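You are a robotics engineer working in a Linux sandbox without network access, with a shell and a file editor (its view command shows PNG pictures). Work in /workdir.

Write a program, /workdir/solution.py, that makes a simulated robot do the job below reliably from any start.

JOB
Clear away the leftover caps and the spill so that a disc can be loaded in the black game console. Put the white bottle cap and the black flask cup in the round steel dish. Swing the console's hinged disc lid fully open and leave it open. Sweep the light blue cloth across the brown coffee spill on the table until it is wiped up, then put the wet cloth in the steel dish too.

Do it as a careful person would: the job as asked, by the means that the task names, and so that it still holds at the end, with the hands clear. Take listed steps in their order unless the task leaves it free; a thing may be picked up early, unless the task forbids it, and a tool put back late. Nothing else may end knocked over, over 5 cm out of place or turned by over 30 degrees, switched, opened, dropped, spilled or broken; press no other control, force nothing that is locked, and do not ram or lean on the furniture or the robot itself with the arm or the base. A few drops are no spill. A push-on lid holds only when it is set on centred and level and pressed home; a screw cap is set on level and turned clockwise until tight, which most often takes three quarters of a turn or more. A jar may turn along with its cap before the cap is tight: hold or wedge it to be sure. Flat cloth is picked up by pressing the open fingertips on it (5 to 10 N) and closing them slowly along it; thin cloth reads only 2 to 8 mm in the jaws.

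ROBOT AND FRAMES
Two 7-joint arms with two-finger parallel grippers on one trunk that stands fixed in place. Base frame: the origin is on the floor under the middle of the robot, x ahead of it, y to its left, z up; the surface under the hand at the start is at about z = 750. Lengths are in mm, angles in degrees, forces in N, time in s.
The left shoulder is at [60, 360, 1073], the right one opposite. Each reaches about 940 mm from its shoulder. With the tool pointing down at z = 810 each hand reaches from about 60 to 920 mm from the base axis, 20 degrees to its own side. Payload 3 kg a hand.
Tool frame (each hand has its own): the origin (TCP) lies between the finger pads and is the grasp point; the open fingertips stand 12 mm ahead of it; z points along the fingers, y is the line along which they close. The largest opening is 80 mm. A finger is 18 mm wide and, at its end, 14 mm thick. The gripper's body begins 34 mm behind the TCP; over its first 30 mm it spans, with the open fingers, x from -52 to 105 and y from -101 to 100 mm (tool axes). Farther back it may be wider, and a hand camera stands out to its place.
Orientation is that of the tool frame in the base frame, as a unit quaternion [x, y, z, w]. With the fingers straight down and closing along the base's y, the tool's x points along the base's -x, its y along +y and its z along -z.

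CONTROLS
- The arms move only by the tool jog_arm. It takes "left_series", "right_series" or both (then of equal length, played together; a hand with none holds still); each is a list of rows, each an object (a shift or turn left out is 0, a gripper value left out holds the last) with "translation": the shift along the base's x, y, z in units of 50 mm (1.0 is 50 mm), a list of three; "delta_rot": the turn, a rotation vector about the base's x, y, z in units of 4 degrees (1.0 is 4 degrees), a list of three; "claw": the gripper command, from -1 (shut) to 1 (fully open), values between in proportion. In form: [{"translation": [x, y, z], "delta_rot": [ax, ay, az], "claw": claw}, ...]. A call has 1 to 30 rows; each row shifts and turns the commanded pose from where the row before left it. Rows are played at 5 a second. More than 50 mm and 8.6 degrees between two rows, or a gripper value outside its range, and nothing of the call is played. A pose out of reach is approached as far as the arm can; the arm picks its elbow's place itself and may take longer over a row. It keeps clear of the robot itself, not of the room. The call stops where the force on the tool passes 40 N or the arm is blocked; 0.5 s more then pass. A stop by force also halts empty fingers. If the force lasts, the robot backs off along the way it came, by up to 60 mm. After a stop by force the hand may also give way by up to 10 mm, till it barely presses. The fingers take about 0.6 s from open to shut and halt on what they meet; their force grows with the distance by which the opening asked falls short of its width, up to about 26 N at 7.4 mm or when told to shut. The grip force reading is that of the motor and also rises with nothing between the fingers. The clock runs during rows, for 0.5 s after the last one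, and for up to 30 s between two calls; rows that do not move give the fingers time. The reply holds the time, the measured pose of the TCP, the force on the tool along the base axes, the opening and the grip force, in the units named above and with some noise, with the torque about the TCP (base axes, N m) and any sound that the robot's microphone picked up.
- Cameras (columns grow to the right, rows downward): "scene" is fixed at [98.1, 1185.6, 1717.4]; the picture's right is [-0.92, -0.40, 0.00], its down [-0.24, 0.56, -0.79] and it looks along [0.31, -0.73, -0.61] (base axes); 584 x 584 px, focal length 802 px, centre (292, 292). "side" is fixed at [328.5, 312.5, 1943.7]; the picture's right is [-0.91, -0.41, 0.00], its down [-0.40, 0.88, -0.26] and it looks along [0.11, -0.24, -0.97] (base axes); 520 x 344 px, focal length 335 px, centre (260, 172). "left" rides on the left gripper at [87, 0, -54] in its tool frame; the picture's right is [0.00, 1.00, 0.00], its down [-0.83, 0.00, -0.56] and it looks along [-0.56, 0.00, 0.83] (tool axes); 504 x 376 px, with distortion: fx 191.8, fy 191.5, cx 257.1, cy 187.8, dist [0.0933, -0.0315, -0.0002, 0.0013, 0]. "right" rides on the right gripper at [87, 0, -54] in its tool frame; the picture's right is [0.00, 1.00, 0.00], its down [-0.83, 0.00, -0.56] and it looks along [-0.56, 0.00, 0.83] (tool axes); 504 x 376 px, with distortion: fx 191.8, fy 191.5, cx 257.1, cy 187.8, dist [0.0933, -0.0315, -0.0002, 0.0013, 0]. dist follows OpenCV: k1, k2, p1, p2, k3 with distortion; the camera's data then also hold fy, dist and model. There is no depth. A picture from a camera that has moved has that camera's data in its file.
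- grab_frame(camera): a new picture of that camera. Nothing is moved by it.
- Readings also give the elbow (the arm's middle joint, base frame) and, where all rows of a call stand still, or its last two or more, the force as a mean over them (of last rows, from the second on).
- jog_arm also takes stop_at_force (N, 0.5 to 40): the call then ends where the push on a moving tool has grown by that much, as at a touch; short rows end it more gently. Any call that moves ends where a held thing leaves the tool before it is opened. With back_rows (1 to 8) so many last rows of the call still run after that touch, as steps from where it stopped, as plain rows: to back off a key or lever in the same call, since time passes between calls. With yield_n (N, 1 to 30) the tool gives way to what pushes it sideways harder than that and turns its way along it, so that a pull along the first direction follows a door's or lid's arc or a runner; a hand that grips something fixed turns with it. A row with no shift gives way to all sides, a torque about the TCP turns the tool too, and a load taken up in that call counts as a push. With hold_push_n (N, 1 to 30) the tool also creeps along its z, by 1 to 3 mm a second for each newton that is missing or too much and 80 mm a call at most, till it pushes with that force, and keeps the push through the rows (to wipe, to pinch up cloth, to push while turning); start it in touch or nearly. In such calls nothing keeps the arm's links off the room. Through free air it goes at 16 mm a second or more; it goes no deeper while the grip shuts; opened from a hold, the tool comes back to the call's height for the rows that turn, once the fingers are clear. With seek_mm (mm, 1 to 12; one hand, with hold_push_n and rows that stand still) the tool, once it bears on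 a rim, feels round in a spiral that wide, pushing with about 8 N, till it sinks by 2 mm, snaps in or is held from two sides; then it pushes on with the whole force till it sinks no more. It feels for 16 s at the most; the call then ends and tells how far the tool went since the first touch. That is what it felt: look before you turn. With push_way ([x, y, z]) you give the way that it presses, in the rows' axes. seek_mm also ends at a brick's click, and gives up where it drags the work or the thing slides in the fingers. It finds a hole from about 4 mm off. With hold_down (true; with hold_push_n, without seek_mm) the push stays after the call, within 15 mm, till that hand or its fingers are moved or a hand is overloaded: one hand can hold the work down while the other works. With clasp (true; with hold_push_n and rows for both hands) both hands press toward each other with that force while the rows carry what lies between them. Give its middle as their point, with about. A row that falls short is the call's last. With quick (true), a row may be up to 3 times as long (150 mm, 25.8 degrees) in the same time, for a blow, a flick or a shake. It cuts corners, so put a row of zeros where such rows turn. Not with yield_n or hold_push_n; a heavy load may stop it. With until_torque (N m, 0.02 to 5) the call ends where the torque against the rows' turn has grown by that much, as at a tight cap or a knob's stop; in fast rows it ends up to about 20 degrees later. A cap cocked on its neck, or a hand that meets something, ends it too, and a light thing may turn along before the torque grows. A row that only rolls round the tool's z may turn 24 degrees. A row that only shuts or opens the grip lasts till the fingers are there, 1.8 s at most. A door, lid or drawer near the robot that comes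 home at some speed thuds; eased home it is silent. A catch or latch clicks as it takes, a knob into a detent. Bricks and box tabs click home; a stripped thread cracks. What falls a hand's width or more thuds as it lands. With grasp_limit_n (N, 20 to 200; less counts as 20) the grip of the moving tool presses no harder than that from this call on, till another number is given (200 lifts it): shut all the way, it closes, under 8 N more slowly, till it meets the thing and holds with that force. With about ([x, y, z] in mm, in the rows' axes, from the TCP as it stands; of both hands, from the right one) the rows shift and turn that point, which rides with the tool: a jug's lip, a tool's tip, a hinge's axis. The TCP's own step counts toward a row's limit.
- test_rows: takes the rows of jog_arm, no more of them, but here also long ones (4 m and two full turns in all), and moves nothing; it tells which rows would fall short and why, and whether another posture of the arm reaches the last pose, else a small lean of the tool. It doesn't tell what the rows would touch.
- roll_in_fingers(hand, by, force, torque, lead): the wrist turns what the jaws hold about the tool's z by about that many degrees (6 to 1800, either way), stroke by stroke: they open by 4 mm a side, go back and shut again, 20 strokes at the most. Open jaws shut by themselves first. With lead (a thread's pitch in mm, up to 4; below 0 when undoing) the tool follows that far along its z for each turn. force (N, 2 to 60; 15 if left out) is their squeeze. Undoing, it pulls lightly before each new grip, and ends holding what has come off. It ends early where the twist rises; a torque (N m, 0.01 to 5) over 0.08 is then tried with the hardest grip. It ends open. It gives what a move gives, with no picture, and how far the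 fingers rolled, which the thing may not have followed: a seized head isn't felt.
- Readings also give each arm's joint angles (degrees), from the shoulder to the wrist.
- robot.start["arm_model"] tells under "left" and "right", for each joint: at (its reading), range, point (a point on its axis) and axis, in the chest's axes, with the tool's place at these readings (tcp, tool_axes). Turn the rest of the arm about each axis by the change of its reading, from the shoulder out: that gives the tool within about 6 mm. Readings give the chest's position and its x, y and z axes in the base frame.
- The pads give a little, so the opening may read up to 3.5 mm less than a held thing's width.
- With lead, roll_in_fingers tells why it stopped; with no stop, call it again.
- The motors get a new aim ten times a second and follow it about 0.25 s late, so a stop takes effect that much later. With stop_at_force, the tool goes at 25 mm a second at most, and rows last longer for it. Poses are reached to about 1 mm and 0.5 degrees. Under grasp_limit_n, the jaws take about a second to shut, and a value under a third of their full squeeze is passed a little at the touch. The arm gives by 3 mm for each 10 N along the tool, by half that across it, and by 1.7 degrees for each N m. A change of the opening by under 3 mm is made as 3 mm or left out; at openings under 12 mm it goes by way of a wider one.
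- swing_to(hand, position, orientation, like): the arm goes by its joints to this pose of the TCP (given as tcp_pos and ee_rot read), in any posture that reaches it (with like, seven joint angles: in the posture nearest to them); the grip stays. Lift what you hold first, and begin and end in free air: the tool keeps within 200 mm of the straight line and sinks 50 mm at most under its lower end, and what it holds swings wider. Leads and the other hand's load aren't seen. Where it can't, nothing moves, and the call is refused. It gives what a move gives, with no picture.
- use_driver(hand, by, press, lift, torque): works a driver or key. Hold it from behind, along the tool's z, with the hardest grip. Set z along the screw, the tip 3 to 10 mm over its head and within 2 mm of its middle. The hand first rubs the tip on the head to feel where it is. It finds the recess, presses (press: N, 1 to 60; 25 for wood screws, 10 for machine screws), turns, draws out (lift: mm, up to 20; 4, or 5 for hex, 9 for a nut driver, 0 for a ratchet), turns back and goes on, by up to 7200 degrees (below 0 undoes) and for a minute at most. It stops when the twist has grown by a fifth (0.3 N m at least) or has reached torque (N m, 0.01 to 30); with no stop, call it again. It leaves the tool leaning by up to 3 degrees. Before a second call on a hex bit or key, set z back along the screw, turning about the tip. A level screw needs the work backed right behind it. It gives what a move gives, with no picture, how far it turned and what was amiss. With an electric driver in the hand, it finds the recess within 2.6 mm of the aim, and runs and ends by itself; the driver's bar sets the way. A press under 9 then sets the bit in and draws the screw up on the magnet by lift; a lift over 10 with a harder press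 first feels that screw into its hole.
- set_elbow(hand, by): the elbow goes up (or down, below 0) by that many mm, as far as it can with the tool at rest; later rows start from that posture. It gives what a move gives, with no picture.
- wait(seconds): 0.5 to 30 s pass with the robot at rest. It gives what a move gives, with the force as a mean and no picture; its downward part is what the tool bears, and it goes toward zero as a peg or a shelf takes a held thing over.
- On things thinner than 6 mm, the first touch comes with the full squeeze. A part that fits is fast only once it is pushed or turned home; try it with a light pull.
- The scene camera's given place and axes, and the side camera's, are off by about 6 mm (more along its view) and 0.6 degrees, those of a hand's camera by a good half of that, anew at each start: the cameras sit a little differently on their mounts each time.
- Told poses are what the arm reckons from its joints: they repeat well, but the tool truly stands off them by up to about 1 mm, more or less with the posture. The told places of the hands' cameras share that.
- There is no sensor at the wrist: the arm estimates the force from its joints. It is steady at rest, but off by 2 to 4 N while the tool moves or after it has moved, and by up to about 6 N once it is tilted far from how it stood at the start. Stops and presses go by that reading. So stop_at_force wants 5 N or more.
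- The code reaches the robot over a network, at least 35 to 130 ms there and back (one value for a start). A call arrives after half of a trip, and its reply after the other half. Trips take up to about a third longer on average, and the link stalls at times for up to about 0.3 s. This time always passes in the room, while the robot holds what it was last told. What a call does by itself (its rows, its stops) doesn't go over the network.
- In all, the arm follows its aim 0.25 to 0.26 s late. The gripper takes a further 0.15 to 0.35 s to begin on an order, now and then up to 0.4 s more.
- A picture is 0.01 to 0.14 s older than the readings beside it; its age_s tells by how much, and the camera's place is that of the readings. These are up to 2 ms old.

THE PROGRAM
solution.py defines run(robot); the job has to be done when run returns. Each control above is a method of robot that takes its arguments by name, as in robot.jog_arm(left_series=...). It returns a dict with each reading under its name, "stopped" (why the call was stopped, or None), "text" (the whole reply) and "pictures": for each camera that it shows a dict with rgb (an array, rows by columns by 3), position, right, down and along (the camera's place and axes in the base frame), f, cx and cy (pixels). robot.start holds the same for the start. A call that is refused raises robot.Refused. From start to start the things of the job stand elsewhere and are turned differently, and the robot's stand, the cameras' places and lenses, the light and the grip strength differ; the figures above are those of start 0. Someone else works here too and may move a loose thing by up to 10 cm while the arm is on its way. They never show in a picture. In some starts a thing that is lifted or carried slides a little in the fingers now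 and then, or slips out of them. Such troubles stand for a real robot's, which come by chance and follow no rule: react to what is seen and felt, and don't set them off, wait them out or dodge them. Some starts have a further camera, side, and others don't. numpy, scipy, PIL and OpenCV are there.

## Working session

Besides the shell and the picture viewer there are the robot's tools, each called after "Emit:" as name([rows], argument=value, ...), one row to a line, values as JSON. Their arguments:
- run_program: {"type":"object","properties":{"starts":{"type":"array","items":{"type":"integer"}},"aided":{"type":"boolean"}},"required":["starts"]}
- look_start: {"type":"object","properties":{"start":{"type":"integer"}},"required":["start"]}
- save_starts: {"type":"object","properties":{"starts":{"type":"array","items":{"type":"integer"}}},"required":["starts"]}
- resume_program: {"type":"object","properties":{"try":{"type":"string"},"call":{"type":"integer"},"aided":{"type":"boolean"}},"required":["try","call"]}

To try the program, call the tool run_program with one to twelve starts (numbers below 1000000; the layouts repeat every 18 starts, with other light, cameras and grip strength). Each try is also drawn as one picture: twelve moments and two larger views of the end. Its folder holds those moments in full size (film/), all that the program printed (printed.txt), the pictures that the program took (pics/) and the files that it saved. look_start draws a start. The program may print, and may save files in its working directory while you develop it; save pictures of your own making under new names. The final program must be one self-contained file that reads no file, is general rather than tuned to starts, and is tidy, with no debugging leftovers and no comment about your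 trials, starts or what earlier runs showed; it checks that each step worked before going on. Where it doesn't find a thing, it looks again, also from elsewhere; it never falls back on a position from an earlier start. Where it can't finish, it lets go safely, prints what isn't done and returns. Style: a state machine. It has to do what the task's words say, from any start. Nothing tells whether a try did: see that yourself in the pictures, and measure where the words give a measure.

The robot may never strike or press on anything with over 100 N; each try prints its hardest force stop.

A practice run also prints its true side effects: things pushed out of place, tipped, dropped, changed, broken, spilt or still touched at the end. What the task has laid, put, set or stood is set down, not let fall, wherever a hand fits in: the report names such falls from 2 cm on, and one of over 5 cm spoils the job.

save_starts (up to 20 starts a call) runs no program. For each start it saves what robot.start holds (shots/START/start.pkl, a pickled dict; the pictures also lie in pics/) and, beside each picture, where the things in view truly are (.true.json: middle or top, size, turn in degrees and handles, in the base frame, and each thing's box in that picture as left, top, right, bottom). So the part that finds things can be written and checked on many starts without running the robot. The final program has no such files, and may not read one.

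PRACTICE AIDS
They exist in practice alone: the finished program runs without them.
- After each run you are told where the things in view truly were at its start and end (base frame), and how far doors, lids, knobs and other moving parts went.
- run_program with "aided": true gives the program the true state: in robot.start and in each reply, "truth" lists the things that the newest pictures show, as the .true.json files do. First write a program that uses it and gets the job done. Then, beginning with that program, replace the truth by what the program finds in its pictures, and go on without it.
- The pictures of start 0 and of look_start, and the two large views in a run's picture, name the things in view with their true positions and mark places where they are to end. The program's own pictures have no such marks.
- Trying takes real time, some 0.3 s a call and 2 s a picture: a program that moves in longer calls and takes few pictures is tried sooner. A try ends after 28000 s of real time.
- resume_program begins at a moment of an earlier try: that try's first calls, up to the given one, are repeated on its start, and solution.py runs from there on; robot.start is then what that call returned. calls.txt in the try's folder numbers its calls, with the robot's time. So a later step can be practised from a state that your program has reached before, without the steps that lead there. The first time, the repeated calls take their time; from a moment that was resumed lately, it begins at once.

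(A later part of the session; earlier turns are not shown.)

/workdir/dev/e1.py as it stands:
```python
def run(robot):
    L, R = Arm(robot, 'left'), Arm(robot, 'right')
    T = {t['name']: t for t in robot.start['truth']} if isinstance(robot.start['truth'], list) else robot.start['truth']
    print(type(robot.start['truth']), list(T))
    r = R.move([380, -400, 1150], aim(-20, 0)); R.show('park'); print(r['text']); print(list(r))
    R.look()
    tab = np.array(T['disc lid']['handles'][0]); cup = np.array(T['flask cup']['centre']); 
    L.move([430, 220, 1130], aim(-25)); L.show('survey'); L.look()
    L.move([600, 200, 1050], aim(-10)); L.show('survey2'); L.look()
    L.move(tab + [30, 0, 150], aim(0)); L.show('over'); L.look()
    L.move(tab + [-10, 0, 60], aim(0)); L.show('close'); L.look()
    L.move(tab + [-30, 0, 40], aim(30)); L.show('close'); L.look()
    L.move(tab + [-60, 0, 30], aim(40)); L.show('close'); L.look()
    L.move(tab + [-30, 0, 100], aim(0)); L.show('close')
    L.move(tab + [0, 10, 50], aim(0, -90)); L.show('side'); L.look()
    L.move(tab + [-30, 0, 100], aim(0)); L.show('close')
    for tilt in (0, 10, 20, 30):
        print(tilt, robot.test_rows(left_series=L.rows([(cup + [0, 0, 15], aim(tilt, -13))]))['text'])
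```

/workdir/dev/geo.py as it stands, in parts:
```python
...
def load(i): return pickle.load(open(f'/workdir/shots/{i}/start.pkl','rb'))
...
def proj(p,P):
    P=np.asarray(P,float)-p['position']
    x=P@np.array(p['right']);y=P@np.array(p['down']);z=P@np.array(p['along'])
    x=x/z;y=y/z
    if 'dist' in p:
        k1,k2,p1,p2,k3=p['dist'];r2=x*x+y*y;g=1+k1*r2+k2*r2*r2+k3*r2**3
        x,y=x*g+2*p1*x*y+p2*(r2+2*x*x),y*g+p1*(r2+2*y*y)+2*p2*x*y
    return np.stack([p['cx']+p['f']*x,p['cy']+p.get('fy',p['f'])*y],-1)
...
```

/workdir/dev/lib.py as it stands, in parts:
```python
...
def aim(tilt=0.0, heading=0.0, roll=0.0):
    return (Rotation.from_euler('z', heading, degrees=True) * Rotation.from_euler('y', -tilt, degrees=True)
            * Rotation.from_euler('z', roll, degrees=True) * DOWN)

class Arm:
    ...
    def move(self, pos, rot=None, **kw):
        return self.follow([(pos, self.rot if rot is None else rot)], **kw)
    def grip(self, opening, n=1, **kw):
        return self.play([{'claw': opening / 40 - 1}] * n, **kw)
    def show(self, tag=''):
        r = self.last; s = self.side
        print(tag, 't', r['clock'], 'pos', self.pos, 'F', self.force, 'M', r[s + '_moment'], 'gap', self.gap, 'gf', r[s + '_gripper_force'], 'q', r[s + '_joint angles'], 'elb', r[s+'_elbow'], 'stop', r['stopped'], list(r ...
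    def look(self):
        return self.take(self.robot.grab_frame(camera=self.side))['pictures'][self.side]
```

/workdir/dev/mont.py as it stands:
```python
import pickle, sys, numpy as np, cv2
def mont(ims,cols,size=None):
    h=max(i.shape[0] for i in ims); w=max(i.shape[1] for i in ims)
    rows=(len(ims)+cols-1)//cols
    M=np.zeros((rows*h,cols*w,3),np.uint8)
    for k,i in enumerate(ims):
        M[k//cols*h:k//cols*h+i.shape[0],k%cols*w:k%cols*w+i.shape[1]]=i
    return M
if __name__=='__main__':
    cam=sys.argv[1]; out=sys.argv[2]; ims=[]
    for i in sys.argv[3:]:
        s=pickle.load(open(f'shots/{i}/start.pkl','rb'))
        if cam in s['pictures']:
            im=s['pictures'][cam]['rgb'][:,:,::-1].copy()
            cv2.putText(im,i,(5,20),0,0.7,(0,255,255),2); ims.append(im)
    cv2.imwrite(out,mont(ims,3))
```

Emit:
run_program(starts=[10], aided=true)

```text
start 10: the program crashed; ended at 3 s after 2 calls; force stops 0; side effects: none; picture: runs/002_start10/film.png
truly, at the start (base frame, mm): bottle cap middle [800.0, 120.0, 819.0], turned -90.0 degrees; steel parts dish middle [390.0, -88.0, 771.0], turned 173.0 degrees; flask cup middle [870.0, 170.0, 844.0], turned -90.0 degrees; disc lid middle [846.0, 153.0, 809.0], turned to -0.0 degrees (shut 0.0, open 100.0); microfibre cloth middle [400.0, 378.0, 753.0], its own corners [[304.0, 461.0, 754.0], [316.0, 283.0, 753.0], [495.0, 295.0, 755.0], [484.0, 474.0, 753.0]], 100% lying open; alcohol bottle middle [730.0, -191.0, 846.0], turned 140.0 degrees; hook pick middle [595.0, -105.0, 758.0], turned 1.0 degrees; cotton bud middle [570.0, -58.0, 752.0], turned 17.0 degrees; torch button middle [545.0, 70.0, 770.0], slid to -0.0 (shut 0.0, open 2.0); console power plug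 middle [707.0, 2.0, 779.0], turned -90.0 degrees; wooden toothpick middle [565.0, -152.0, 751.0], turned 13.0 degrees; console video plug middle [615.0, 197.0, 755.0], turned -140.0 degrees; pocket torch middle [545.0, 85.0, 760.0], turned -90.0 degrees; console power button middle [772.0, 16.0, 807.0], slid to -0.0 (shut 0.0, open 2.0); small glass dish middle [625.0, -195.0, 767.0], turned -90.0 degrees; console power cord middle [742.0, -54.0, 763.0]
truly, at the end (base frame, mm): bottle cap middle [800.0, 120.0, 819.0], turned -90.0 degrees; steel parts dish middle [390.0, -88.0, 771.0], turned 173.0 degrees; flask cup middle [870.0, 170.0, 844.0], turned -90.0 degrees; disc lid middle [846.0, 153.0, 809.0], turned to -0.0 degrees (shut 0.0, open 100.0); microfibre cloth middle [400.0, 378.0, 753.0], its own corners [[304.0, 461.0, 754.0], [316.0, 283.0, 753.0], [495.0, 295.0, 755.0], [484.0, 474.0, 753.0]], 100% lying open; console video plug middle [615.0, 197.0, 755.0], turned -140.0 degrees; video lead middle [712.0, 352.0, 754.0]; pocket torch middle [545.0, 85.0, 760.0], turned -90.0 degrees
truly, parts that move: disc lid turns from 0 (shut) to 100 (open) degrees: -0 at the start, -0 to -0 on the way, -0 at the end; torch button slides from 0 (shut) to 2 (open) mm: -0 at the start, -0 to -0 on the way, -0 at the end; console power button slides from 0 (shut) to 2 (open) mm: -0 at the start, -0 to -0 on the way, -0 at the end
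<class 'list'> ['bottle cap', 'steel parts dish', 'flask cup', 'disc lid', 'microfibre cloth', 'alcohol bottle', 'hook pick', 'cotton bud', 'torch button', 'console power plug', 'wooden toothpick', 'console video plug', 'pocket torch', 'console power button', 'small glass dish', 'console power cord']
park t 2.4 pos [ 378.7 -400.2 1149.4] F [-0.6 -0.4  0.8] M [0.01, -0.11, 0.03] gap 80.1 gf 0.1 q [12.2, -30.7, -15.0, 133.7, -7.0, 96.2, 1.1] elb [-26.0, -399.8, 1384.9] stop None []
clock: 2.4
left_tcp_pos: [501.8, 313.5, 1136.3]
left_ee_rot: [0.0, 1.0, -0.001, 0.001]
left_force: [0.0, -1.6, -0.7]
left_moment: [0.26, 0.19, -0.01]
left_finger_gap: 80.1
left_gripper_force: 0.0
left_joint angles: [1.4, -20.5, 4.1, 130.5, 1.6, 69.8, 4.7]
left_elbow: [25.9, 355.1, 1397.9]
right_tcp_pos: [378.7, -400.2, 1149.4]
right_ee_rot: [0.0, 0.985, 0.003, -0.173]
right_force: [-0.6, -0.4, 0.8]
right_moment: [0.01, -0.11, 0.03]
right_finger_gap: 80.1
right_gripper_force: 0.1
right_joint angles: [12.2, -30.7, -15.0, 133.7, -7.0, 96.2, 1.1]
right_elbow: [-26.0, -399.8, 1384.9]
right joints allow a turn about the tool's z of: [130.0, -280.0]
chest position: [-0.2, 0.2, 1072.9]
chest axes: [[1.0, -0.0001, 0.0], [0.0001, 1.0, -0.0002], [0.0, 0.0002, 1.0]]
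['stopped', 'text', 'clock', 'left_tcp_pos', 'left_ee_rot', 'left_force', 'left_moment', 'left_finger_gap', 'left_gripper_force', 'left_joint angles', 'left_elbow', 'right_tcp_pos', 'right_ee_rot', 'right_force', 'right_moment', 'right_finger_gap', 'right_gripper_force', 'right_joint angles', 'right_elbow', "right joints allow a turn about the tool's z of", 'chest position', 'chest axes', 'truth', 'pictures']
Traceback (most recent call last):
  File "solution.py", line 55, in run
    R.look()
    ~~~~~~^^
  File "solution.py", line 49, in look
    return self.take(self.robot.grab_frame(camera=self.side))['pictures'][self.side]
           ~~~~~~~~~^^^^^^^^^^^^^^^^^^^^^^^^^^^^^^^^^^^^^^^^^
  File "solution.py", line 19, in take
    self.pos = np.array(r[s + '_tcp_pos'], float)
                        ~^^^^^^^^^^^^^^^^
KeyError: 'right_tcp_pos'
```

```bash
cd /workdir; sed -i "s/return self.take(self.robot.grab_frame(camera=self.side))\['pictures'\]\[self.side\]/return self.robot.grab_frame(camera=self.side)['pictures'][self.side]/" dev/lib.py; sed -i "s/; print(r\['text'\]); print(list(r))//; s/print(type(robot.start\['truth'\]), list(T))/print(list(robot.grab_frame(camera='scene')))/" dev/e1.py; cat dev/lib.py dev/e1.py > solution.py
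```

```text
(no output)
```

Emit:
run_program(starts=[10], aided=true)

```text
start 10: the program ran to its end; ended at 21 s after 23 calls; force stops 0; side effects: none; picture: runs/003_start10/film.png
truly, at the start (base frame, mm): bottle cap middle [800.0, 120.0, 819.0], turned -90.0 degrees; steel parts dish middle [390.0, -88.0, 771.0], turned 173.0 degrees; flask cup middle [870.0, 170.0, 844.0], turned -90.0 degrees; disc lid middle [846.0, 153.0, 809.0], turned to -0.0 degrees (shut 0.0, open 100.0); microfibre cloth middle [400.0, 378.0, 753.0], its own corners [[304.0, 461.0, 754.0], [316.0, 283.0, 753.0], [495.0, 295.0, 755.0], [484.0, 474.0, 753.0]], 100% lying open; alcohol bottle middle [730.0, -191.0, 846.0], turned 140.0 degrees; hook pick middle [595.0, -105.0, 758.0], turned 1.0 degrees; cotton bud middle [570.0, -58.0, 752.0], turned 17.0 degrees; torch button middle [545.0, 70.0, 770.0], slid to -0.0 (shut 0.0, open 2.0); console power plug middle [707.0, 2.0, 779.0], turned -90.0 degrees; wooden toothpick middle [565.0, -152.0, 751.0], turned 13.0 degrees; console video plug middle [615.0, 197.0, 755.0], turned -140.0 degrees; pocket torch middle [545.0, 85.0, 760.0], turned -90.0 degrees; console power button middle [772.0, 16.0, 807.0], slid to -0.0 (shut 0.0, open 2.0); small glass dish middle [625.0, -195.0, 767.0], turned -90.0 degrees; console power cord middle [742.0, -54.0, 763.0]
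truly, at the end (base frame, mm): bottle cap middle [800.0, 120.0, 819.0], turned -90.0 degrees; steel parts dish middle [390.0, -88.0, 771.0], turned 173.0 degrees; flask cup middle [870.0, 170.0, 844.0], turned -90.0 degrees; disc lid middle [846.0, 153.0, 809.0], turned to -0.0 degrees (shut 0.0, open 100.0); microfibre cloth middle [400.0, 378.0, 753.0], its own corners [[304.0, 461.0, 754.0], [316.0, 283.0, 753.0], [495.0, 295.0, 755.0], [484.0, 474.0, 753.0]], 100% lying open; game console middle [830.0, 100.0, 778.0], turned -90.0 degrees; console power button middle [772.0, 16.0, 807.0], slid to -0.0 (shut 0.0, open 2.0); console video plug middle [615.0, 197.0, 755.0], turned -140.0 degrees; console power plug middle [707.0, 2.0, 779.0], turned -90.0 degrees; torch button middle [545.0, 70.0, 770.0], slid to -0.0 (shut 0.0, open 2.0); pocket torch middle [545.0, 85.0, 760.0], turned -90.0 degrees; video lead middle [712.0, 352.0, 754.0]; console power cord middle [742.0, -54.0, 763.0]; cotton bud middle [570.0, -58.0, 752.0], turned 17.0 degrees; power strip switch middle [822.0, -125.0, 783.0], turned to 12.0 degrees (shut -12.0, open 12.0); monitor power cord middle [1019.0, 165.0, 758.0]
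truly, parts that move: disc lid turns from 0 (shut) to 100 (open) degrees: -0 at the start, -0 to -0 on the way, -0 at the end; torch button slides from 0 (shut) to 2 (open) mm: -0 at the start, -0 to -0 on the way, -0 at the end; console power button slides from 0 (shut) to 2 (open) mm: -0 at the start, -0 to -0 on the way, -0 at the end; power strip switch turns from -12 (shut) to 12 (open) degrees: 12 at the start, 12 to 12 on the way, 12 at the end
['stopped', 'text', 'taken', 'truth', 'pictures']
park t 3.3 pos [ 380.5 -400.2 1150.2] F [ 0.  -0.3  0.6] M [-0.11, -0.09, 0.08] gap 80.1 gf 0.1 q [12.4, -30.3, -14.8, 133.3, -7.3, 96.3, 1.5] elb [-24.0, -399.8, 1385.9] stop None []
survey t 4.8 pos [ 429.9  220.5 1130.2] F [0.2 1.3 0.5] M [-0.04, 0.08, -0.12] gap 80.1 gf 0.1 q [6.2, -13.6, 9.9, 122.2, 8.5, 95.2, 14.5] elb [62.9, 345.0, 1399.0] stop None []
survey2 t 6.6 pos [ 599.7  199.4 1050.4] F [ 0.3  2.  -0.5] M [-0.14, 0.02, -0.12] gap 80.1 gf 0.0 q [6.1, 9.8, 10.1, 107.5, 1.5, 73.2, 15.2] elb [191.0, 330.9, 1371.1] stop None []
over t 8.3 pos [791.2 152.7 964. ] F [0.  1.5 0. ] M [-0.06, 0.04, 0.05] gap 80.1 gf 0.0 q [10.9, 45.8, 7.6, 66.0, -5.9, 68.1, 18.5] elb [335.9, 295.0, 1234.2] stop None []
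close t 9.6 pos [751.3 153.8 873.8] F [-1.  -0.5 -1.3] M [0.16, -0.13, 0.01] gap 80.1 gf 0.1 q [10.9, 43.7, 7.3, 83.4, -6.3, 53.3, 20.1] elb [329.8, 296.9, 1245.1] stop None []
close t 11.3 pos [730.9 152.5 853.9] F [0.  2.4 0.5] M [-0.22, 0.2, -0.12] gap 80.1 gf 0.1 q [27.8, 37.3, -13.1, 110.6, -23.6, 4.6, 42.3] elb [294.8, 258.1, 1276.0] stop None []
close t 12.4 pos [701.8 153.5 845. ] F [ 0.6  2.8 -1. ] M [0.09, 0.01, 0.01] gap 80.1 gf 0.1 q [49.3, 42.4, -35.8, 119.4, -23.2, -14.0, 53.5] elb [268.1, 193.0, 1261.0] stop None []
close t 14.3 pos [730.7 152.8 913.9] F [ 0.3  0.5 -0.1] M [0.01, 0.1, 0.04] gap 80.1 gf 0.1 q [9.4, 36.9, 9.7, 89.0, -7.4, 54.9, 21.3] elb [308.9, 305.0, 1277.0] stop None []
side t 17.3 pos [760.  161.4 862.5] F [-0.3  0.1  0.3] M [0.02, 0.0, -0.04] gap 80.1 gf 0.2 q [-2.9, 48.8, 25.0, 80.8, -22.5, 55.4, -62.9] elb [348.0, 339.9, 1225.1] stop None []
close t 20.4 pos [731.4 154.3 914.7] F [1.3 1.9 1.1] M [-0.1, 0.36, -0.07] gap 80.1 gf 0.1 q [8.8, 36.7, 10.1, 89.6, -7.3, 54.0, 21.8] elb [308.9, 306.9, 1278.0] stop None []
0 left hand would fall short: row 4 (row 4: the arm is stretched; short by 29.0 mm and 3.0 degrees; no clear posture reaches the last pose from here; it does with the tool turned by [-7.0, -29.0, 0.0] degrees about the base axes)
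10 every row is in reach
20 every row is in reach
30 every row is in reach
```

```bash
cd /workdir; ls runs/003_start10 runs/003_start10/pics runs/003_start10/film; cat runs/003_start10/calls.txt | cut -c1-150 | head -8; cat > dev/pm.py <<'E'
import sys, cv2, glob
sys.path.insert(0,'/workdir/dev')
from mont import mont
# pm.py out cols scale files...
out,cols,k=sys.argv[1],int(sys.argv[2]),float(sys.argv[3]); ims=[]
for f in sys.argv[4:]:
    im=cv2.resize(cv2.imread(f),None,fx=k,fy=k,interpolation=cv2.INTER_CUBIC if k>1 else cv2.INTER_AREA)
    cv2.putText(im,f.split('/')[-1][:-4],(5,16),0,0.5,(0,255,255),1); ims.append(im)
cv2.imwrite(out,mont(ims,cols))
E
python3 dev/pm.py view/a.png 3 1.2 $(ls runs/003_start10/pics/*.png | grep -v 000_ | grep -v scene)
```

```text
runs/003_start10:
calls.txt
film
film.png
pics
printed.txt
solution.py

runs/003_start10/film:
00_0s.png
01_0s.png
02_0s.png
03_0s.png
04_7s.png
05_7s.png
06_12s.png
07_12s.png
08_20s.png
09_20s.png
10_21s.png
11_21s.png

runs/003_start10/pics:
000_left.json
000_left.png
000_right.json
000_right.png
000_scene.json
000_scene.png
000_side.json
000_side.png
001_scene.json
001_scene.png
003_right.json
003_right.png
005_left.json
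005_left.png
008_left.json
008_left.png
010_left.json
010_left.png
012_left.json
012_left.png
014_left.json
014_left.png
017_left.json
017_left.png
020_left.json
020_left.png
1 0.1 s grab_frame
2 3.3 s jog_arm
3 3.4 s grab_frame
4 4.8 s jog_arm
5 4.9 s grab_frame
6 6.6 s jog_arm
7 6.7 s grab_frame
8 8.3 s jog_arm
```

View /workdir/view/a.png

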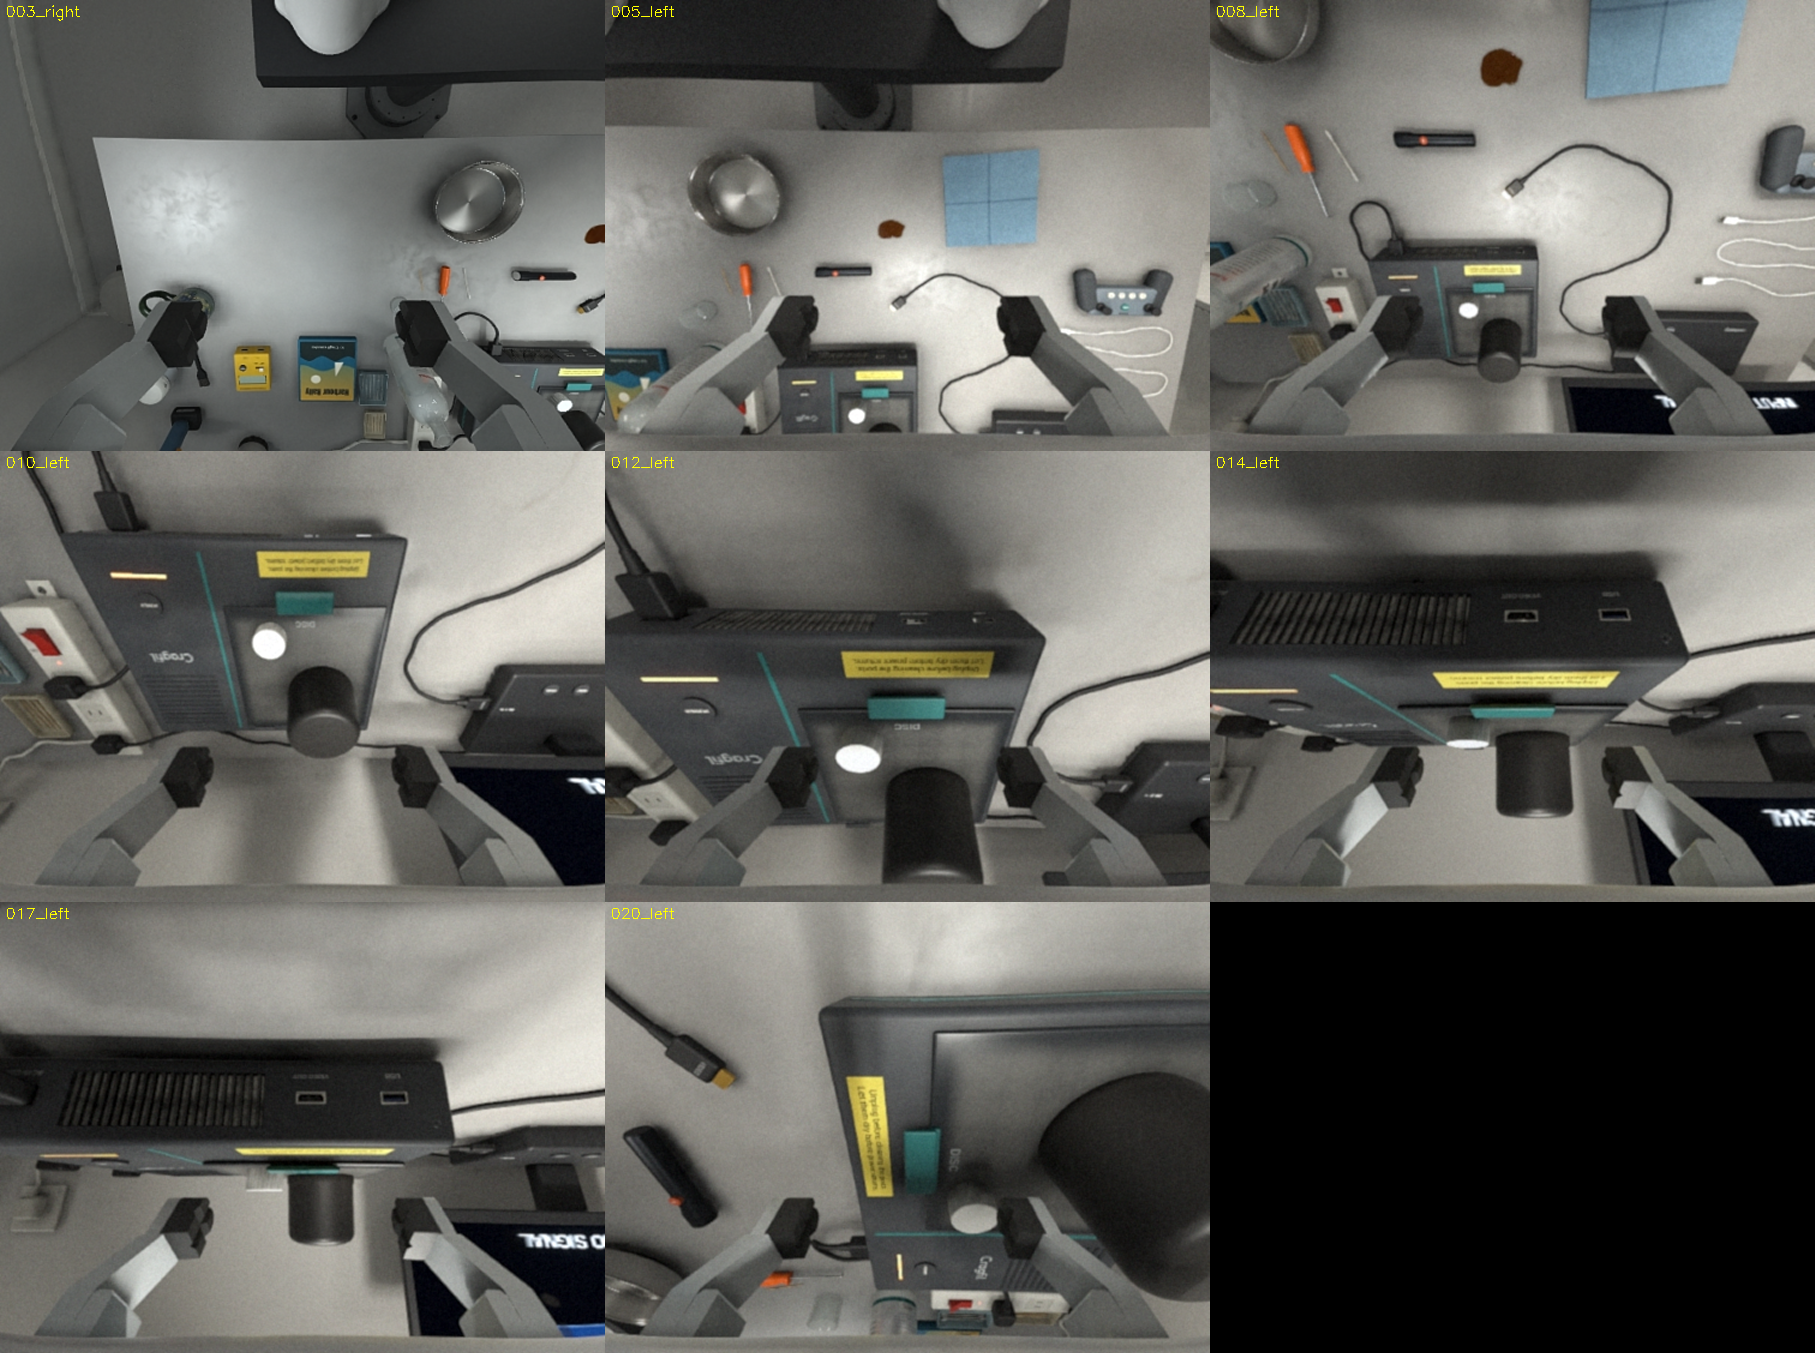

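```bash
cd /workdir; cat >> dev/geo.py <<'E'
def pic(path):
    p=json.load(open(path[:-4]+'.json'))
    for k in ('position','right','down','along'): p[k]=np.array(p[k],float)
    if 'dist' in p: p['dist']=np.array(p['dist'],float)
    p['rgb']=cv2.imread(path)[:,:,::-1].copy(); return p
def ortho(p,z,x0,x1,y0,y1,res):
    xs=np.arange(x0,x1,res);ys=np.arange(y0,y1,res)
    X,Y=np.meshgrid(xs,ys,indexing='ij')
    uv=proj(p,np.stack([X,Y,np.full_like(X,z,dtype=float)],-1)).astype(np.float32)
    return cv2.remap(p['rgb'],uv[...,0],uv[...,1],cv2.INTER_CUBIC)
E
python3 - <<'E'
import sys; sys.path.insert(0,'dev')
from geo import *
from mont import mont
ims=[]
for n in ('010','012','020'):
    p=pic(f'runs/003_start10/pics/{n}_left.png')
    im=ortho(p,814,710,830,90,220,0.25)[:,:,::-1].copy()
    for x in range(710,830,10): cv2.putText(im,str(x),(0,int((x-710)*4)+4),0,0.35,(0,255,255),1); cv2.line(im,(30,(x-710)*4),(40,(x-710)*4),(0,255,255))
    for y in range(90,220,10): cv2.putText(im,str(y),(int((y-90)*4)-10,470),0,0.35,(0,255,255),1); cv2.line(im,((y-90)*4,450),((y-90)*4,460),(0,255,255))
    ims.append(im)
for n,(u,v) in (('014',(252,215)),('017',(252,220)),('020',(262,215))):
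    p=pic(f'runs/003_start10/pics/{n}_left.png'); print(p['position'])
    im=cv2.resize(p['rgb'][v-45:v+45,u-52:u+52,::-1],None,fx=5,fy=5,interpolation=cv2.INTER_CUBIC)
    ims.append(((im/255.)**0.6*255).astype(np.uint8))
cv2.imwrite('view/a.png',mont(ims,3))
E
```

```text
[629.4 153.7 857. ]
[600.7 153.8 830.2]
[760.6 249.  915.7]
```

View /workdir/view/a.png

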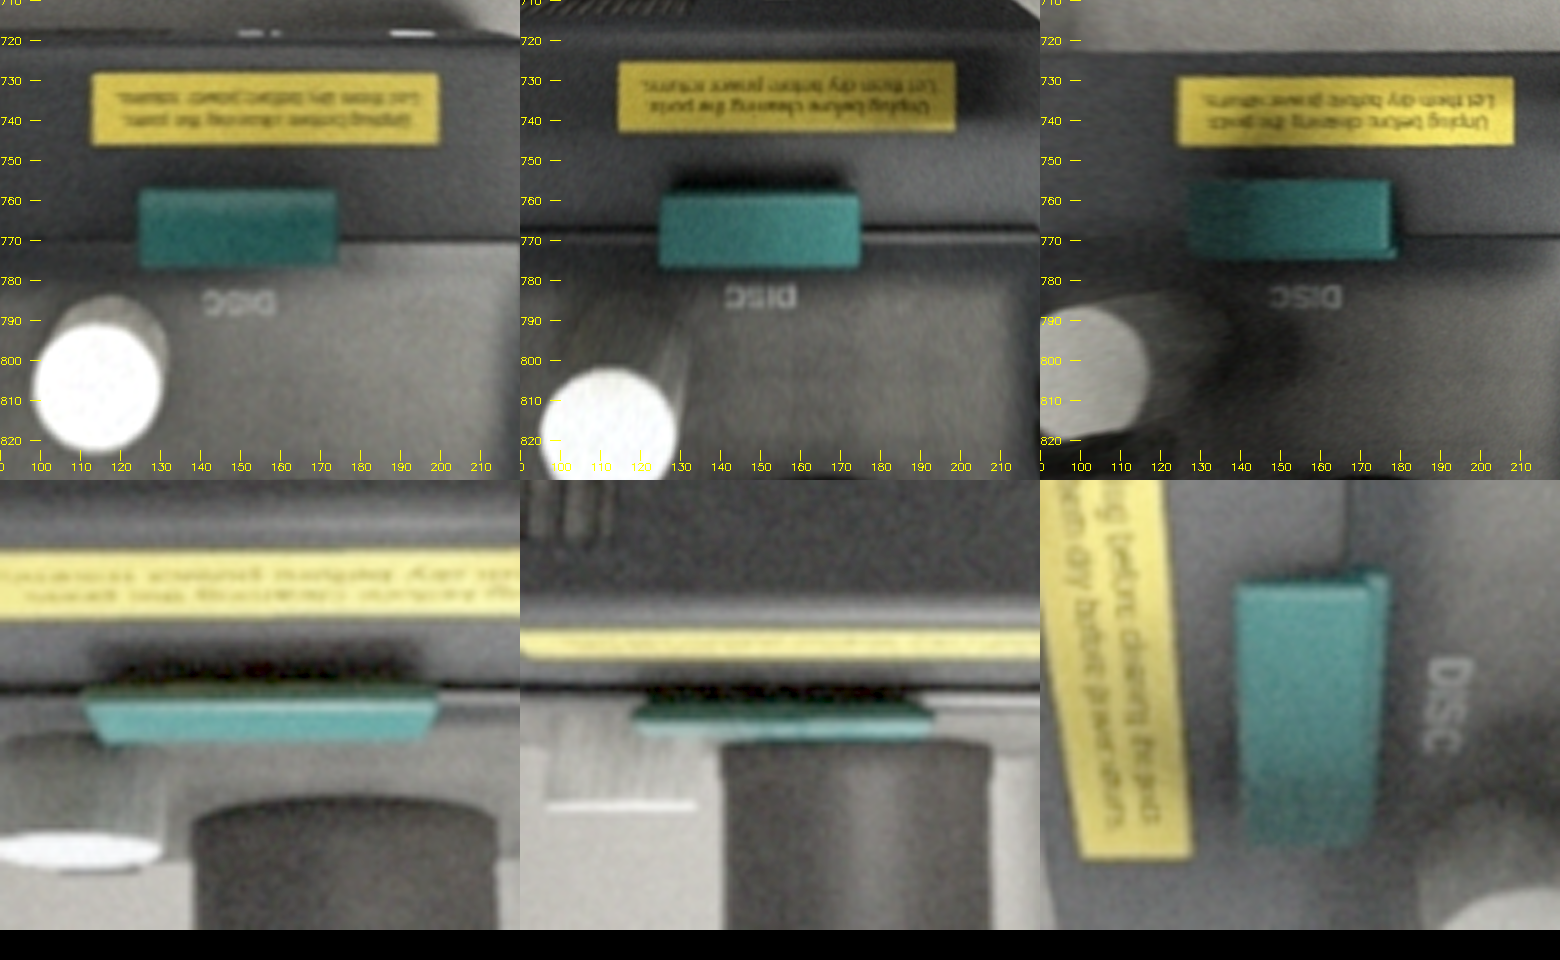

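```bash
cd /workdir; cat > dev/e2.py <<'E'
def run(robot):
    L, R = Arm(robot, 'left'), Arm(robot, 'right')
    T = {t['name']: t for t in robot.start['truth']}
    R.move([480, -170, 1080], aim(40, 75)); R.show('obs')
    L.move([520, 30, 1000], aim(0, -15)); L.show('a'); print(L.rot.as_quat()); R.look()
    L.move([520, 0, 1010], aim(0, 75)); L.show('b'); print(L.rot.as_quat()); R.look()
    L.grip(0); L.show('c'); R.look(); L.look()
    L.move([520, 200, 1050], aim(0, 0)); L.grip(80)
    R.move([380, -400, 1150], aim(-20, 0)); R.show('park')
    tab = np.array(T['disc lid']['handles'][0]); cup = np.array(T['flask cup']['centre']); cap = np.array(T['bottle cap']['centre']); dish = np.array(T['steel parts dish']['centre'])
    rot = aim(15, 15); z = rot.apply([0, 0, 1])
    g = np.array([cap[0], cap[1], 827.0])
    L.move(g - 90 * z, rot, claw=0.3); L.show('pre'); L.look()
    L.move(g, rot, step=10, stop_at_force=8); L.show('down'); L.look(); robot.grab_frame(camera='scene')
    L.grip(0); L.show('shut'); L.look()
    L.move(g - 90 * z, rot, step=20); L.show('up')
    h = math.degrees(math.atan2(dish[1] - 360, dish[0] - 60)); u = np.array([math.cos(math.radians(h)), math.sin(math.radians(h)), 0])
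    p = dish + 40 * u
    L.move([p[0], p[1], 900], aim(0, h), step=35); L.show('over'); L.look()
    L.move([p[0], p[1], 790], aim(0, h), step=25); L.show('low'); L.look()
    L.move([p[0], p[1], 760], aim(0, h), step=4, stop_at_force=6); L.show('set'); L.look()
    L.grip(44); L.show('open'); L.look()
    L.move([p[0], p[1], 900], aim(0, h), step=25); L.look()
    rot = aim(15, -10); z = rot.apply([0, 0, 1])
    g = np.array([cup[0], cup[1], 857.0])
    L.move(g - 70 * z, rot, claw=1); L.show('pre'); L.look()
    L.move(g, rot, step=10, stop_at_force=8); L.show('down'); L.look(); robot.grab_frame(camera='scene')
    L.grip(0); L.show('shut'); L.look()
    L.move(g + [-20, 0, 60], rot, step=15); L.show('up'); L.look()
    p = dish - 22 * u
    L.move([p[0], p[1], 900], aim(15, h), step=30); L.show('over'); L.look()
    L.move([p[0], p[1], 820], aim(15, h), step=20); L.show('low')
    L.move([p[0], p[1], 790], aim(15, h), step=4, stop_at_force=6); L.show('set'); L.look(); R.look()
    L.grip(80); L.show('open')
    L.move([p[0], p[1], 920], aim(0, h), step=25); L.look()
    L.move([p[0], p[1], 950], aim(-25, h), step=25); L.look()
E
cat dev/lib.py dev/e2.py > solution.py
```

```text
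(no output)
```

Emit:
run_program(starts=[10], aided=true)

```text
start 10: the program ran to its end; ended at 60 s after 49 calls; force stops 0; side effects: none; picture: runs/004_start10/film.png
truly, at the start (base frame, mm): bottle cap middle [800.0, 120.0, 819.0], turned -90.0 degrees; steel parts dish middle [390.0, -88.0, 771.0], turned 173.0 degrees; flask cup middle [870.0, 170.0, 844.0], turned -90.0 degrees; disc lid middle [846.0, 153.0, 809.0], turned to -0.0 degrees (shut 0.0, open 100.0); microfibre cloth middle [400.0, 378.0, 753.0], its own corners [[304.0, 461.0, 754.0], [316.0, 283.0, 753.0], [495.0, 295.0, 755.0], [484.0, 474.0, 753.0]], 100% lying open; alcohol bottle middle [730.0, -191.0, 846.0], turned 140.0 degrees; hook pick middle [595.0, -105.0, 758.0], turned 1.0 degrees; cotton bud middle [570.0, -58.0, 752.0], turned 17.0 degrees; torch button middle [545.0, 70.0, 770.0], slid to -0.0 (shut 0.0, open 2.0); console power plug middle [707.0, 2.0, 779.0], turned -90.0 degrees; wooden toothpick middle [565.0, -152.0, 751.0], turned 13.0 degrees; console video plug middle [615.0, 197.0, 755.0], turned -140.0 degrees; pocket torch middle [545.0, 85.0, 760.0], turned -90.0 degrees; console power button middle [772.0, 16.0, 807.0], slid to -0.0 (shut 0.0, open 2.0); small glass dish middle [625.0, -195.0, 767.0], turned -90.0 degrees; console power cord middle [742.0, -54.0, 763.0]
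truly, at the end (base frame, mm): bottle cap middle [413.0, -117.0, 773.0], turned -156.0 degrees; steel parts dish middle [390.0, -88.0, 771.0], turned 173.0 degrees; flask cup middle [378.0, -71.0, 797.0], turned -134.0 degrees; disc lid middle [846.0, 153.0, 809.0], turned to -0.0 degrees (shut 0.0, open 100.0); microfibre cloth middle [400.0, 378.0, 753.0], its own corners [[304.0, 461.0, 754.0], [316.0, 283.0, 753.0], [495.0, 295.0, 755.0], [484.0, 474.0, 753.0]], 100% lying open; hook pick middle [595.0, -105.0, 758.0], turned 1.0 degrees; cotton bud middle [570.0, -58.0, 752.0], turned 17.0 degrees; torch button middle [545.0, 70.0, 770.0], slid to -0.0 (shut 0.0, open 2.0); wooden toothpick middle [565.0, -152.0, 751.0], turned 13.0 degrees; pocket torch middle [545.0, 85.0, 760.0], turned -90.0 degrees; small glass dish middle [625.0, -195.0, 767.0], turned -90.0 degrees; console power plug middle [707.0, 2.0, 779.0], turned -90.0 degrees; alcohol bottle middle [730.0, -191.0, 846.0], turned 140.0 degrees; console video plug middle [615.0, 197.0, 755.0], turned -140.0 degrees; console power cord middle [742.0, -54.0, 763.0]; console power button middle [772.0, 16.0, 807.0], slid to -0.0 (shut 0.0, open 2.0)
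truly, parts that move: disc lid turns from 0 (shut) to 100 (open) degrees: -0 at the start, -0 to -0 on the way, -0 at the end; torch button slides from 0 (shut) to 2 (open) mm: -0 at the start, -0 to -0 on the way, -0 at the end; console power button slides from 0 (shut) to 2 (open) mm: -0 at the start, -0 to -0 on the way, -0 at the end; power strip switch turns from -12 (shut) to 12 (open) degrees: 12 at the start, 12 to 12 on the way, 12 at the end
42.6, 43.9] elb [315.1, 268.1, 1256.1] stop None []
over t 30.6 pos [ 413.6 -119.5  901. ] F [-1.3  1.3 -1.5] M [-0.05, -0.1, -0.11] gap 28.6 gf 42.0 q [29.3, 23.1, 25.1, 116.8, -14.1, 42.9, 9.7] elb [210.9, 235.0, 1333.7] stop None []
low t 32.3 pos [ 414.  -120.1  789.5] F [0.2 0.  0.8] M [0.24, 0.01, -0.14] gap 28.6 gf 41.7 q [33.7, 36.2, 19.2, 115.3, -21.6, 31.8, 14.2] elb [253.0, 199.0, 1282.0] stop None []
set t 33.7 pos [ 414.2 -119.9  784.8] F [-0.3 -0.5  1.3] M [0.24, 0.1, -0.09] gap 28.6 gf 41.9 q [33.9, 36.8, 19.0, 115.1, -21.8, 31.4, 14.3] elb [254.0, 196.9, 1278.9] stop stopped in row 3 (left hand): the force on the tool changed by as much as was asked; the commanded pose now lies on the row's line, as far along as the tool got []
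open t 35.0 pos [ 414.2 -119.9  784.8] F [-0.2 -0.6  0.8] M [0.22, 0.1, -0.09] gap 43.4 gf 0.1 q [33.9, 36.8, 19.0, 115.1, -21.8, 31.4, 14.3] elb [254.0, 196.9, 1278.9] stop None []
pre t 40.0 pos [851.4 173.3 924.5] F [-0.7  1.1 -1.2] M [0.03, -0.09, 0.07] gap 79.5 gf 0.1 q [9.1, 51.0, 6.6, 67.0, -7.8, 47.5, 7.2] elb [351.8, 303.9, 1207.9] stop None []
down t 43.6 pos [869.3 170.3 857.8] F [ 0.3  1.6 -1. ] M [-0.23, 0.11, 0.01] gap 79.5 gf 0.1 q [9.9, 62.0, 6.0, 57.2, -7.9, 46.2, 6.8] elb [370.7, 297.1, 1149.0] stop None []
shut t 45.5 pos [869.4 170.4 858. ] F [ 0.5  1.3 -1.5] M [-0.08, 0.22, -0.12] gap 72.5 gf 41.5 q [10.0, 61.7, 5.7, 57.8, -8.2, 45.6, 7.0] elb [370.9, 297.0, 1150.8] stop None []
up t 47.3 pos [850.4 169.8 916.4] F [-0.7  1.2 -1.4] M [-0.03, -0.14, -0.02] gap 72.5 gf 42.0 q [9.5, 51.5, 6.3, 67.4, -7.7, 46.5, 7.4] elb [353.0, 302.2, 1205.9] stop None []
over t 51.6 pos [376.7 -69.5 900.4] F [ 1.7  1.2 -1.7] M [0.15, 0.14, -0.12] gap 72.5 gf 42.0 q [26.9, 10.7, 24.9, 140.3, -13.3, 15.8, 9.4] elb [162.1, 268.9, 1370.0] stop None []
low t 53.3 pos [377.3 -71.  820.2] F [-0.2 -0.1  0.2] M [0.11, 0.15, 0.03] gap 72.5 gf 42.0 q [38.2, 23.1, 10.8, 137.8, -28.0, 5.1, 21.3] elb [206.1, 225.1, 1331.8] stop None []
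set t 54.9 pos [377.7 -71.2 811.4] F [1.1 1.  0.8] M [0.11, 0.19, 0.07] gap 72.5 gf 42.1 q [41.0, 24.3, 7.9, 137.3, -29.4, 3.9, 23.0] elb [206.9, 217.1, 1327.0] stop stopped in row 5 (left hand): the force on the tool changed by as much as was asked; the commanded pose now lies on the row's line, as far along as the tool got []
open t 56.1 pos [377.2 -70.5 811.3] F [1.4 0.7 0.3] M [0.06, 0.32, 0.0] gap 80.1 gf 0.0 q [41.1, 24.2, 7.8, 137.5, -29.5, 3.8, 23.1] elb [207.1, 216.9, 1327.9] stop None []
```

```bash
cd /workdir; head -c 2600 runs/004_start10/printed.txt | cut -c1-130; ls runs/004_start10/pics/*.png | grep -v 000_ | xargs -n1 basename | tr '\n' ' '; python3 dev/pm.py view/a.png 4 0.95 $(ls runs/004_start10/pics/*.png | grep -v 000_ | grep -v scene)
```

```text
obs t 3.0 pos [ 480.  -170.8 1079.9] F [ 1.7 -1.9  0.4] M [-0.02, 0.2, 0.09] gap 80.1 gf 0.1 q [42.9, -25.7, -25.0, 149.6, 38.8, 3
a t 5.0 pos [ 519.8   29.4 1000.3] F [0.6 2.  1.9] M [-0.25, -0.1, -0.13] gap 80.1 gf 0.1 q [15.2, 8.2, 21.1, 119.8, -3.9, 52.7, 2
[0.12993732 0.99152171 0.00099952 0.        ]
b t 8.1 pos [ 520.6    1.1 1010.2] F [ 0.   0.  -0.5] M [0.02, 0.01, -0.11] gap 80.1 gf 0.0 q [23.3, 10.1, 15.2, 115.3, -3.2, 55.2
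[-0.60733747  0.79444143  0.00200111  0.        ]
c t 9.8 pos [5.2030e+02 1.0000e+00 1.0101e+03] F [ 0.1  0.4 -0.6] M [0.08, 0.11, -0.35] gap 0.0 gf 31.2 q [23.3, 10.1, 15.3, 115.3
park t 17.1 pos [ 380.6 -400.1 1149.3] F [-0.5  0.9  0.3] M [0.02, -0.11, 0.03] gap 80.1 gf 0.0 q [0.4, -29.2, -5.0, 133.4, -3.9, 
pre t 19.4 pos [776.8 113.8 912.7] F [0.9 1.1 0.8] M [0.19, 0.3, 0.09] gap 52.1 gf 0.0 q [19.5, 41.3, 0.9, 84.7, -14.0, 42.7, 44.7
down t 23.6 pos [799.8 120.2 827.7] F [ 0.2 -0.9 -0.7] M [-0.01, 0.22, 0.01] gap 52.1 gf 0.1 q [18.8, 53.1, 0.2, 77.3, -13.9, 37.7
shut t 25.6 pos [799.9 120.2 827.8] F [ 0.4 -0.8 -0.7] M [-0.01, 0.23, 0.02] gap 28.6 gf 41.9 q [18.8, 53.1, 0.2, 77.4, -13.9, 37.
up t 27.4 pos [778.2 114.3 913.3] F [-0.1  2.2 -0.4] M [-0.13, -0.01, -0.08] gap 28.6 gf 42.1 q [19.7, 41.3, 0.6, 84.6, -13.6, 42.
over t 30.6 pos [ 413.6 -119.5  901. ] F [-1.3  1.3 -1.5] M [-0.05, -0.1, -0.11] gap 28.6 gf 42.0 q [29.3, 23.1, 25.1, 116.8, -14.
low t 32.3 pos [ 414.  -120.1  789.5] F [0.2 0.  0.8] M [0.24, 0.01, -0.14] gap 28.6 gf 41.7 q [33.7, 36.2, 19.2, 115.3, -21.6, 31
set t 33.7 pos [ 414.2 -119.9  784.8] F [-0.3 -0.5  1.3] M [0.24, 0.1, -0.09] gap 28.6 gf 41.9 q [33.9, 36.8, 19.0, 115.1, -21.8, 
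open t 35.0 pos [ 414.2 -119.9  784.8] F [-0.2 -0.6  0.8] M [0.22, 0.1, -0.09] gap 43.4 gf 0.1 q [33.9, 36.8, 19.0, 115.1, -21.8, 
pr
003_right.png 006_right.png 008_right.png 009_left.png 016_left.png 018_left.png 019_scene.png 021_left.png 025_left.png 027_left.png 029_left.png 031_left.png 034_left.png 036_left.png 039_left.png 040_scene.png 042_left.png 044_left.png 047_left.png 050_left.png 051_right.png 055_left.png 057_left.png 
```

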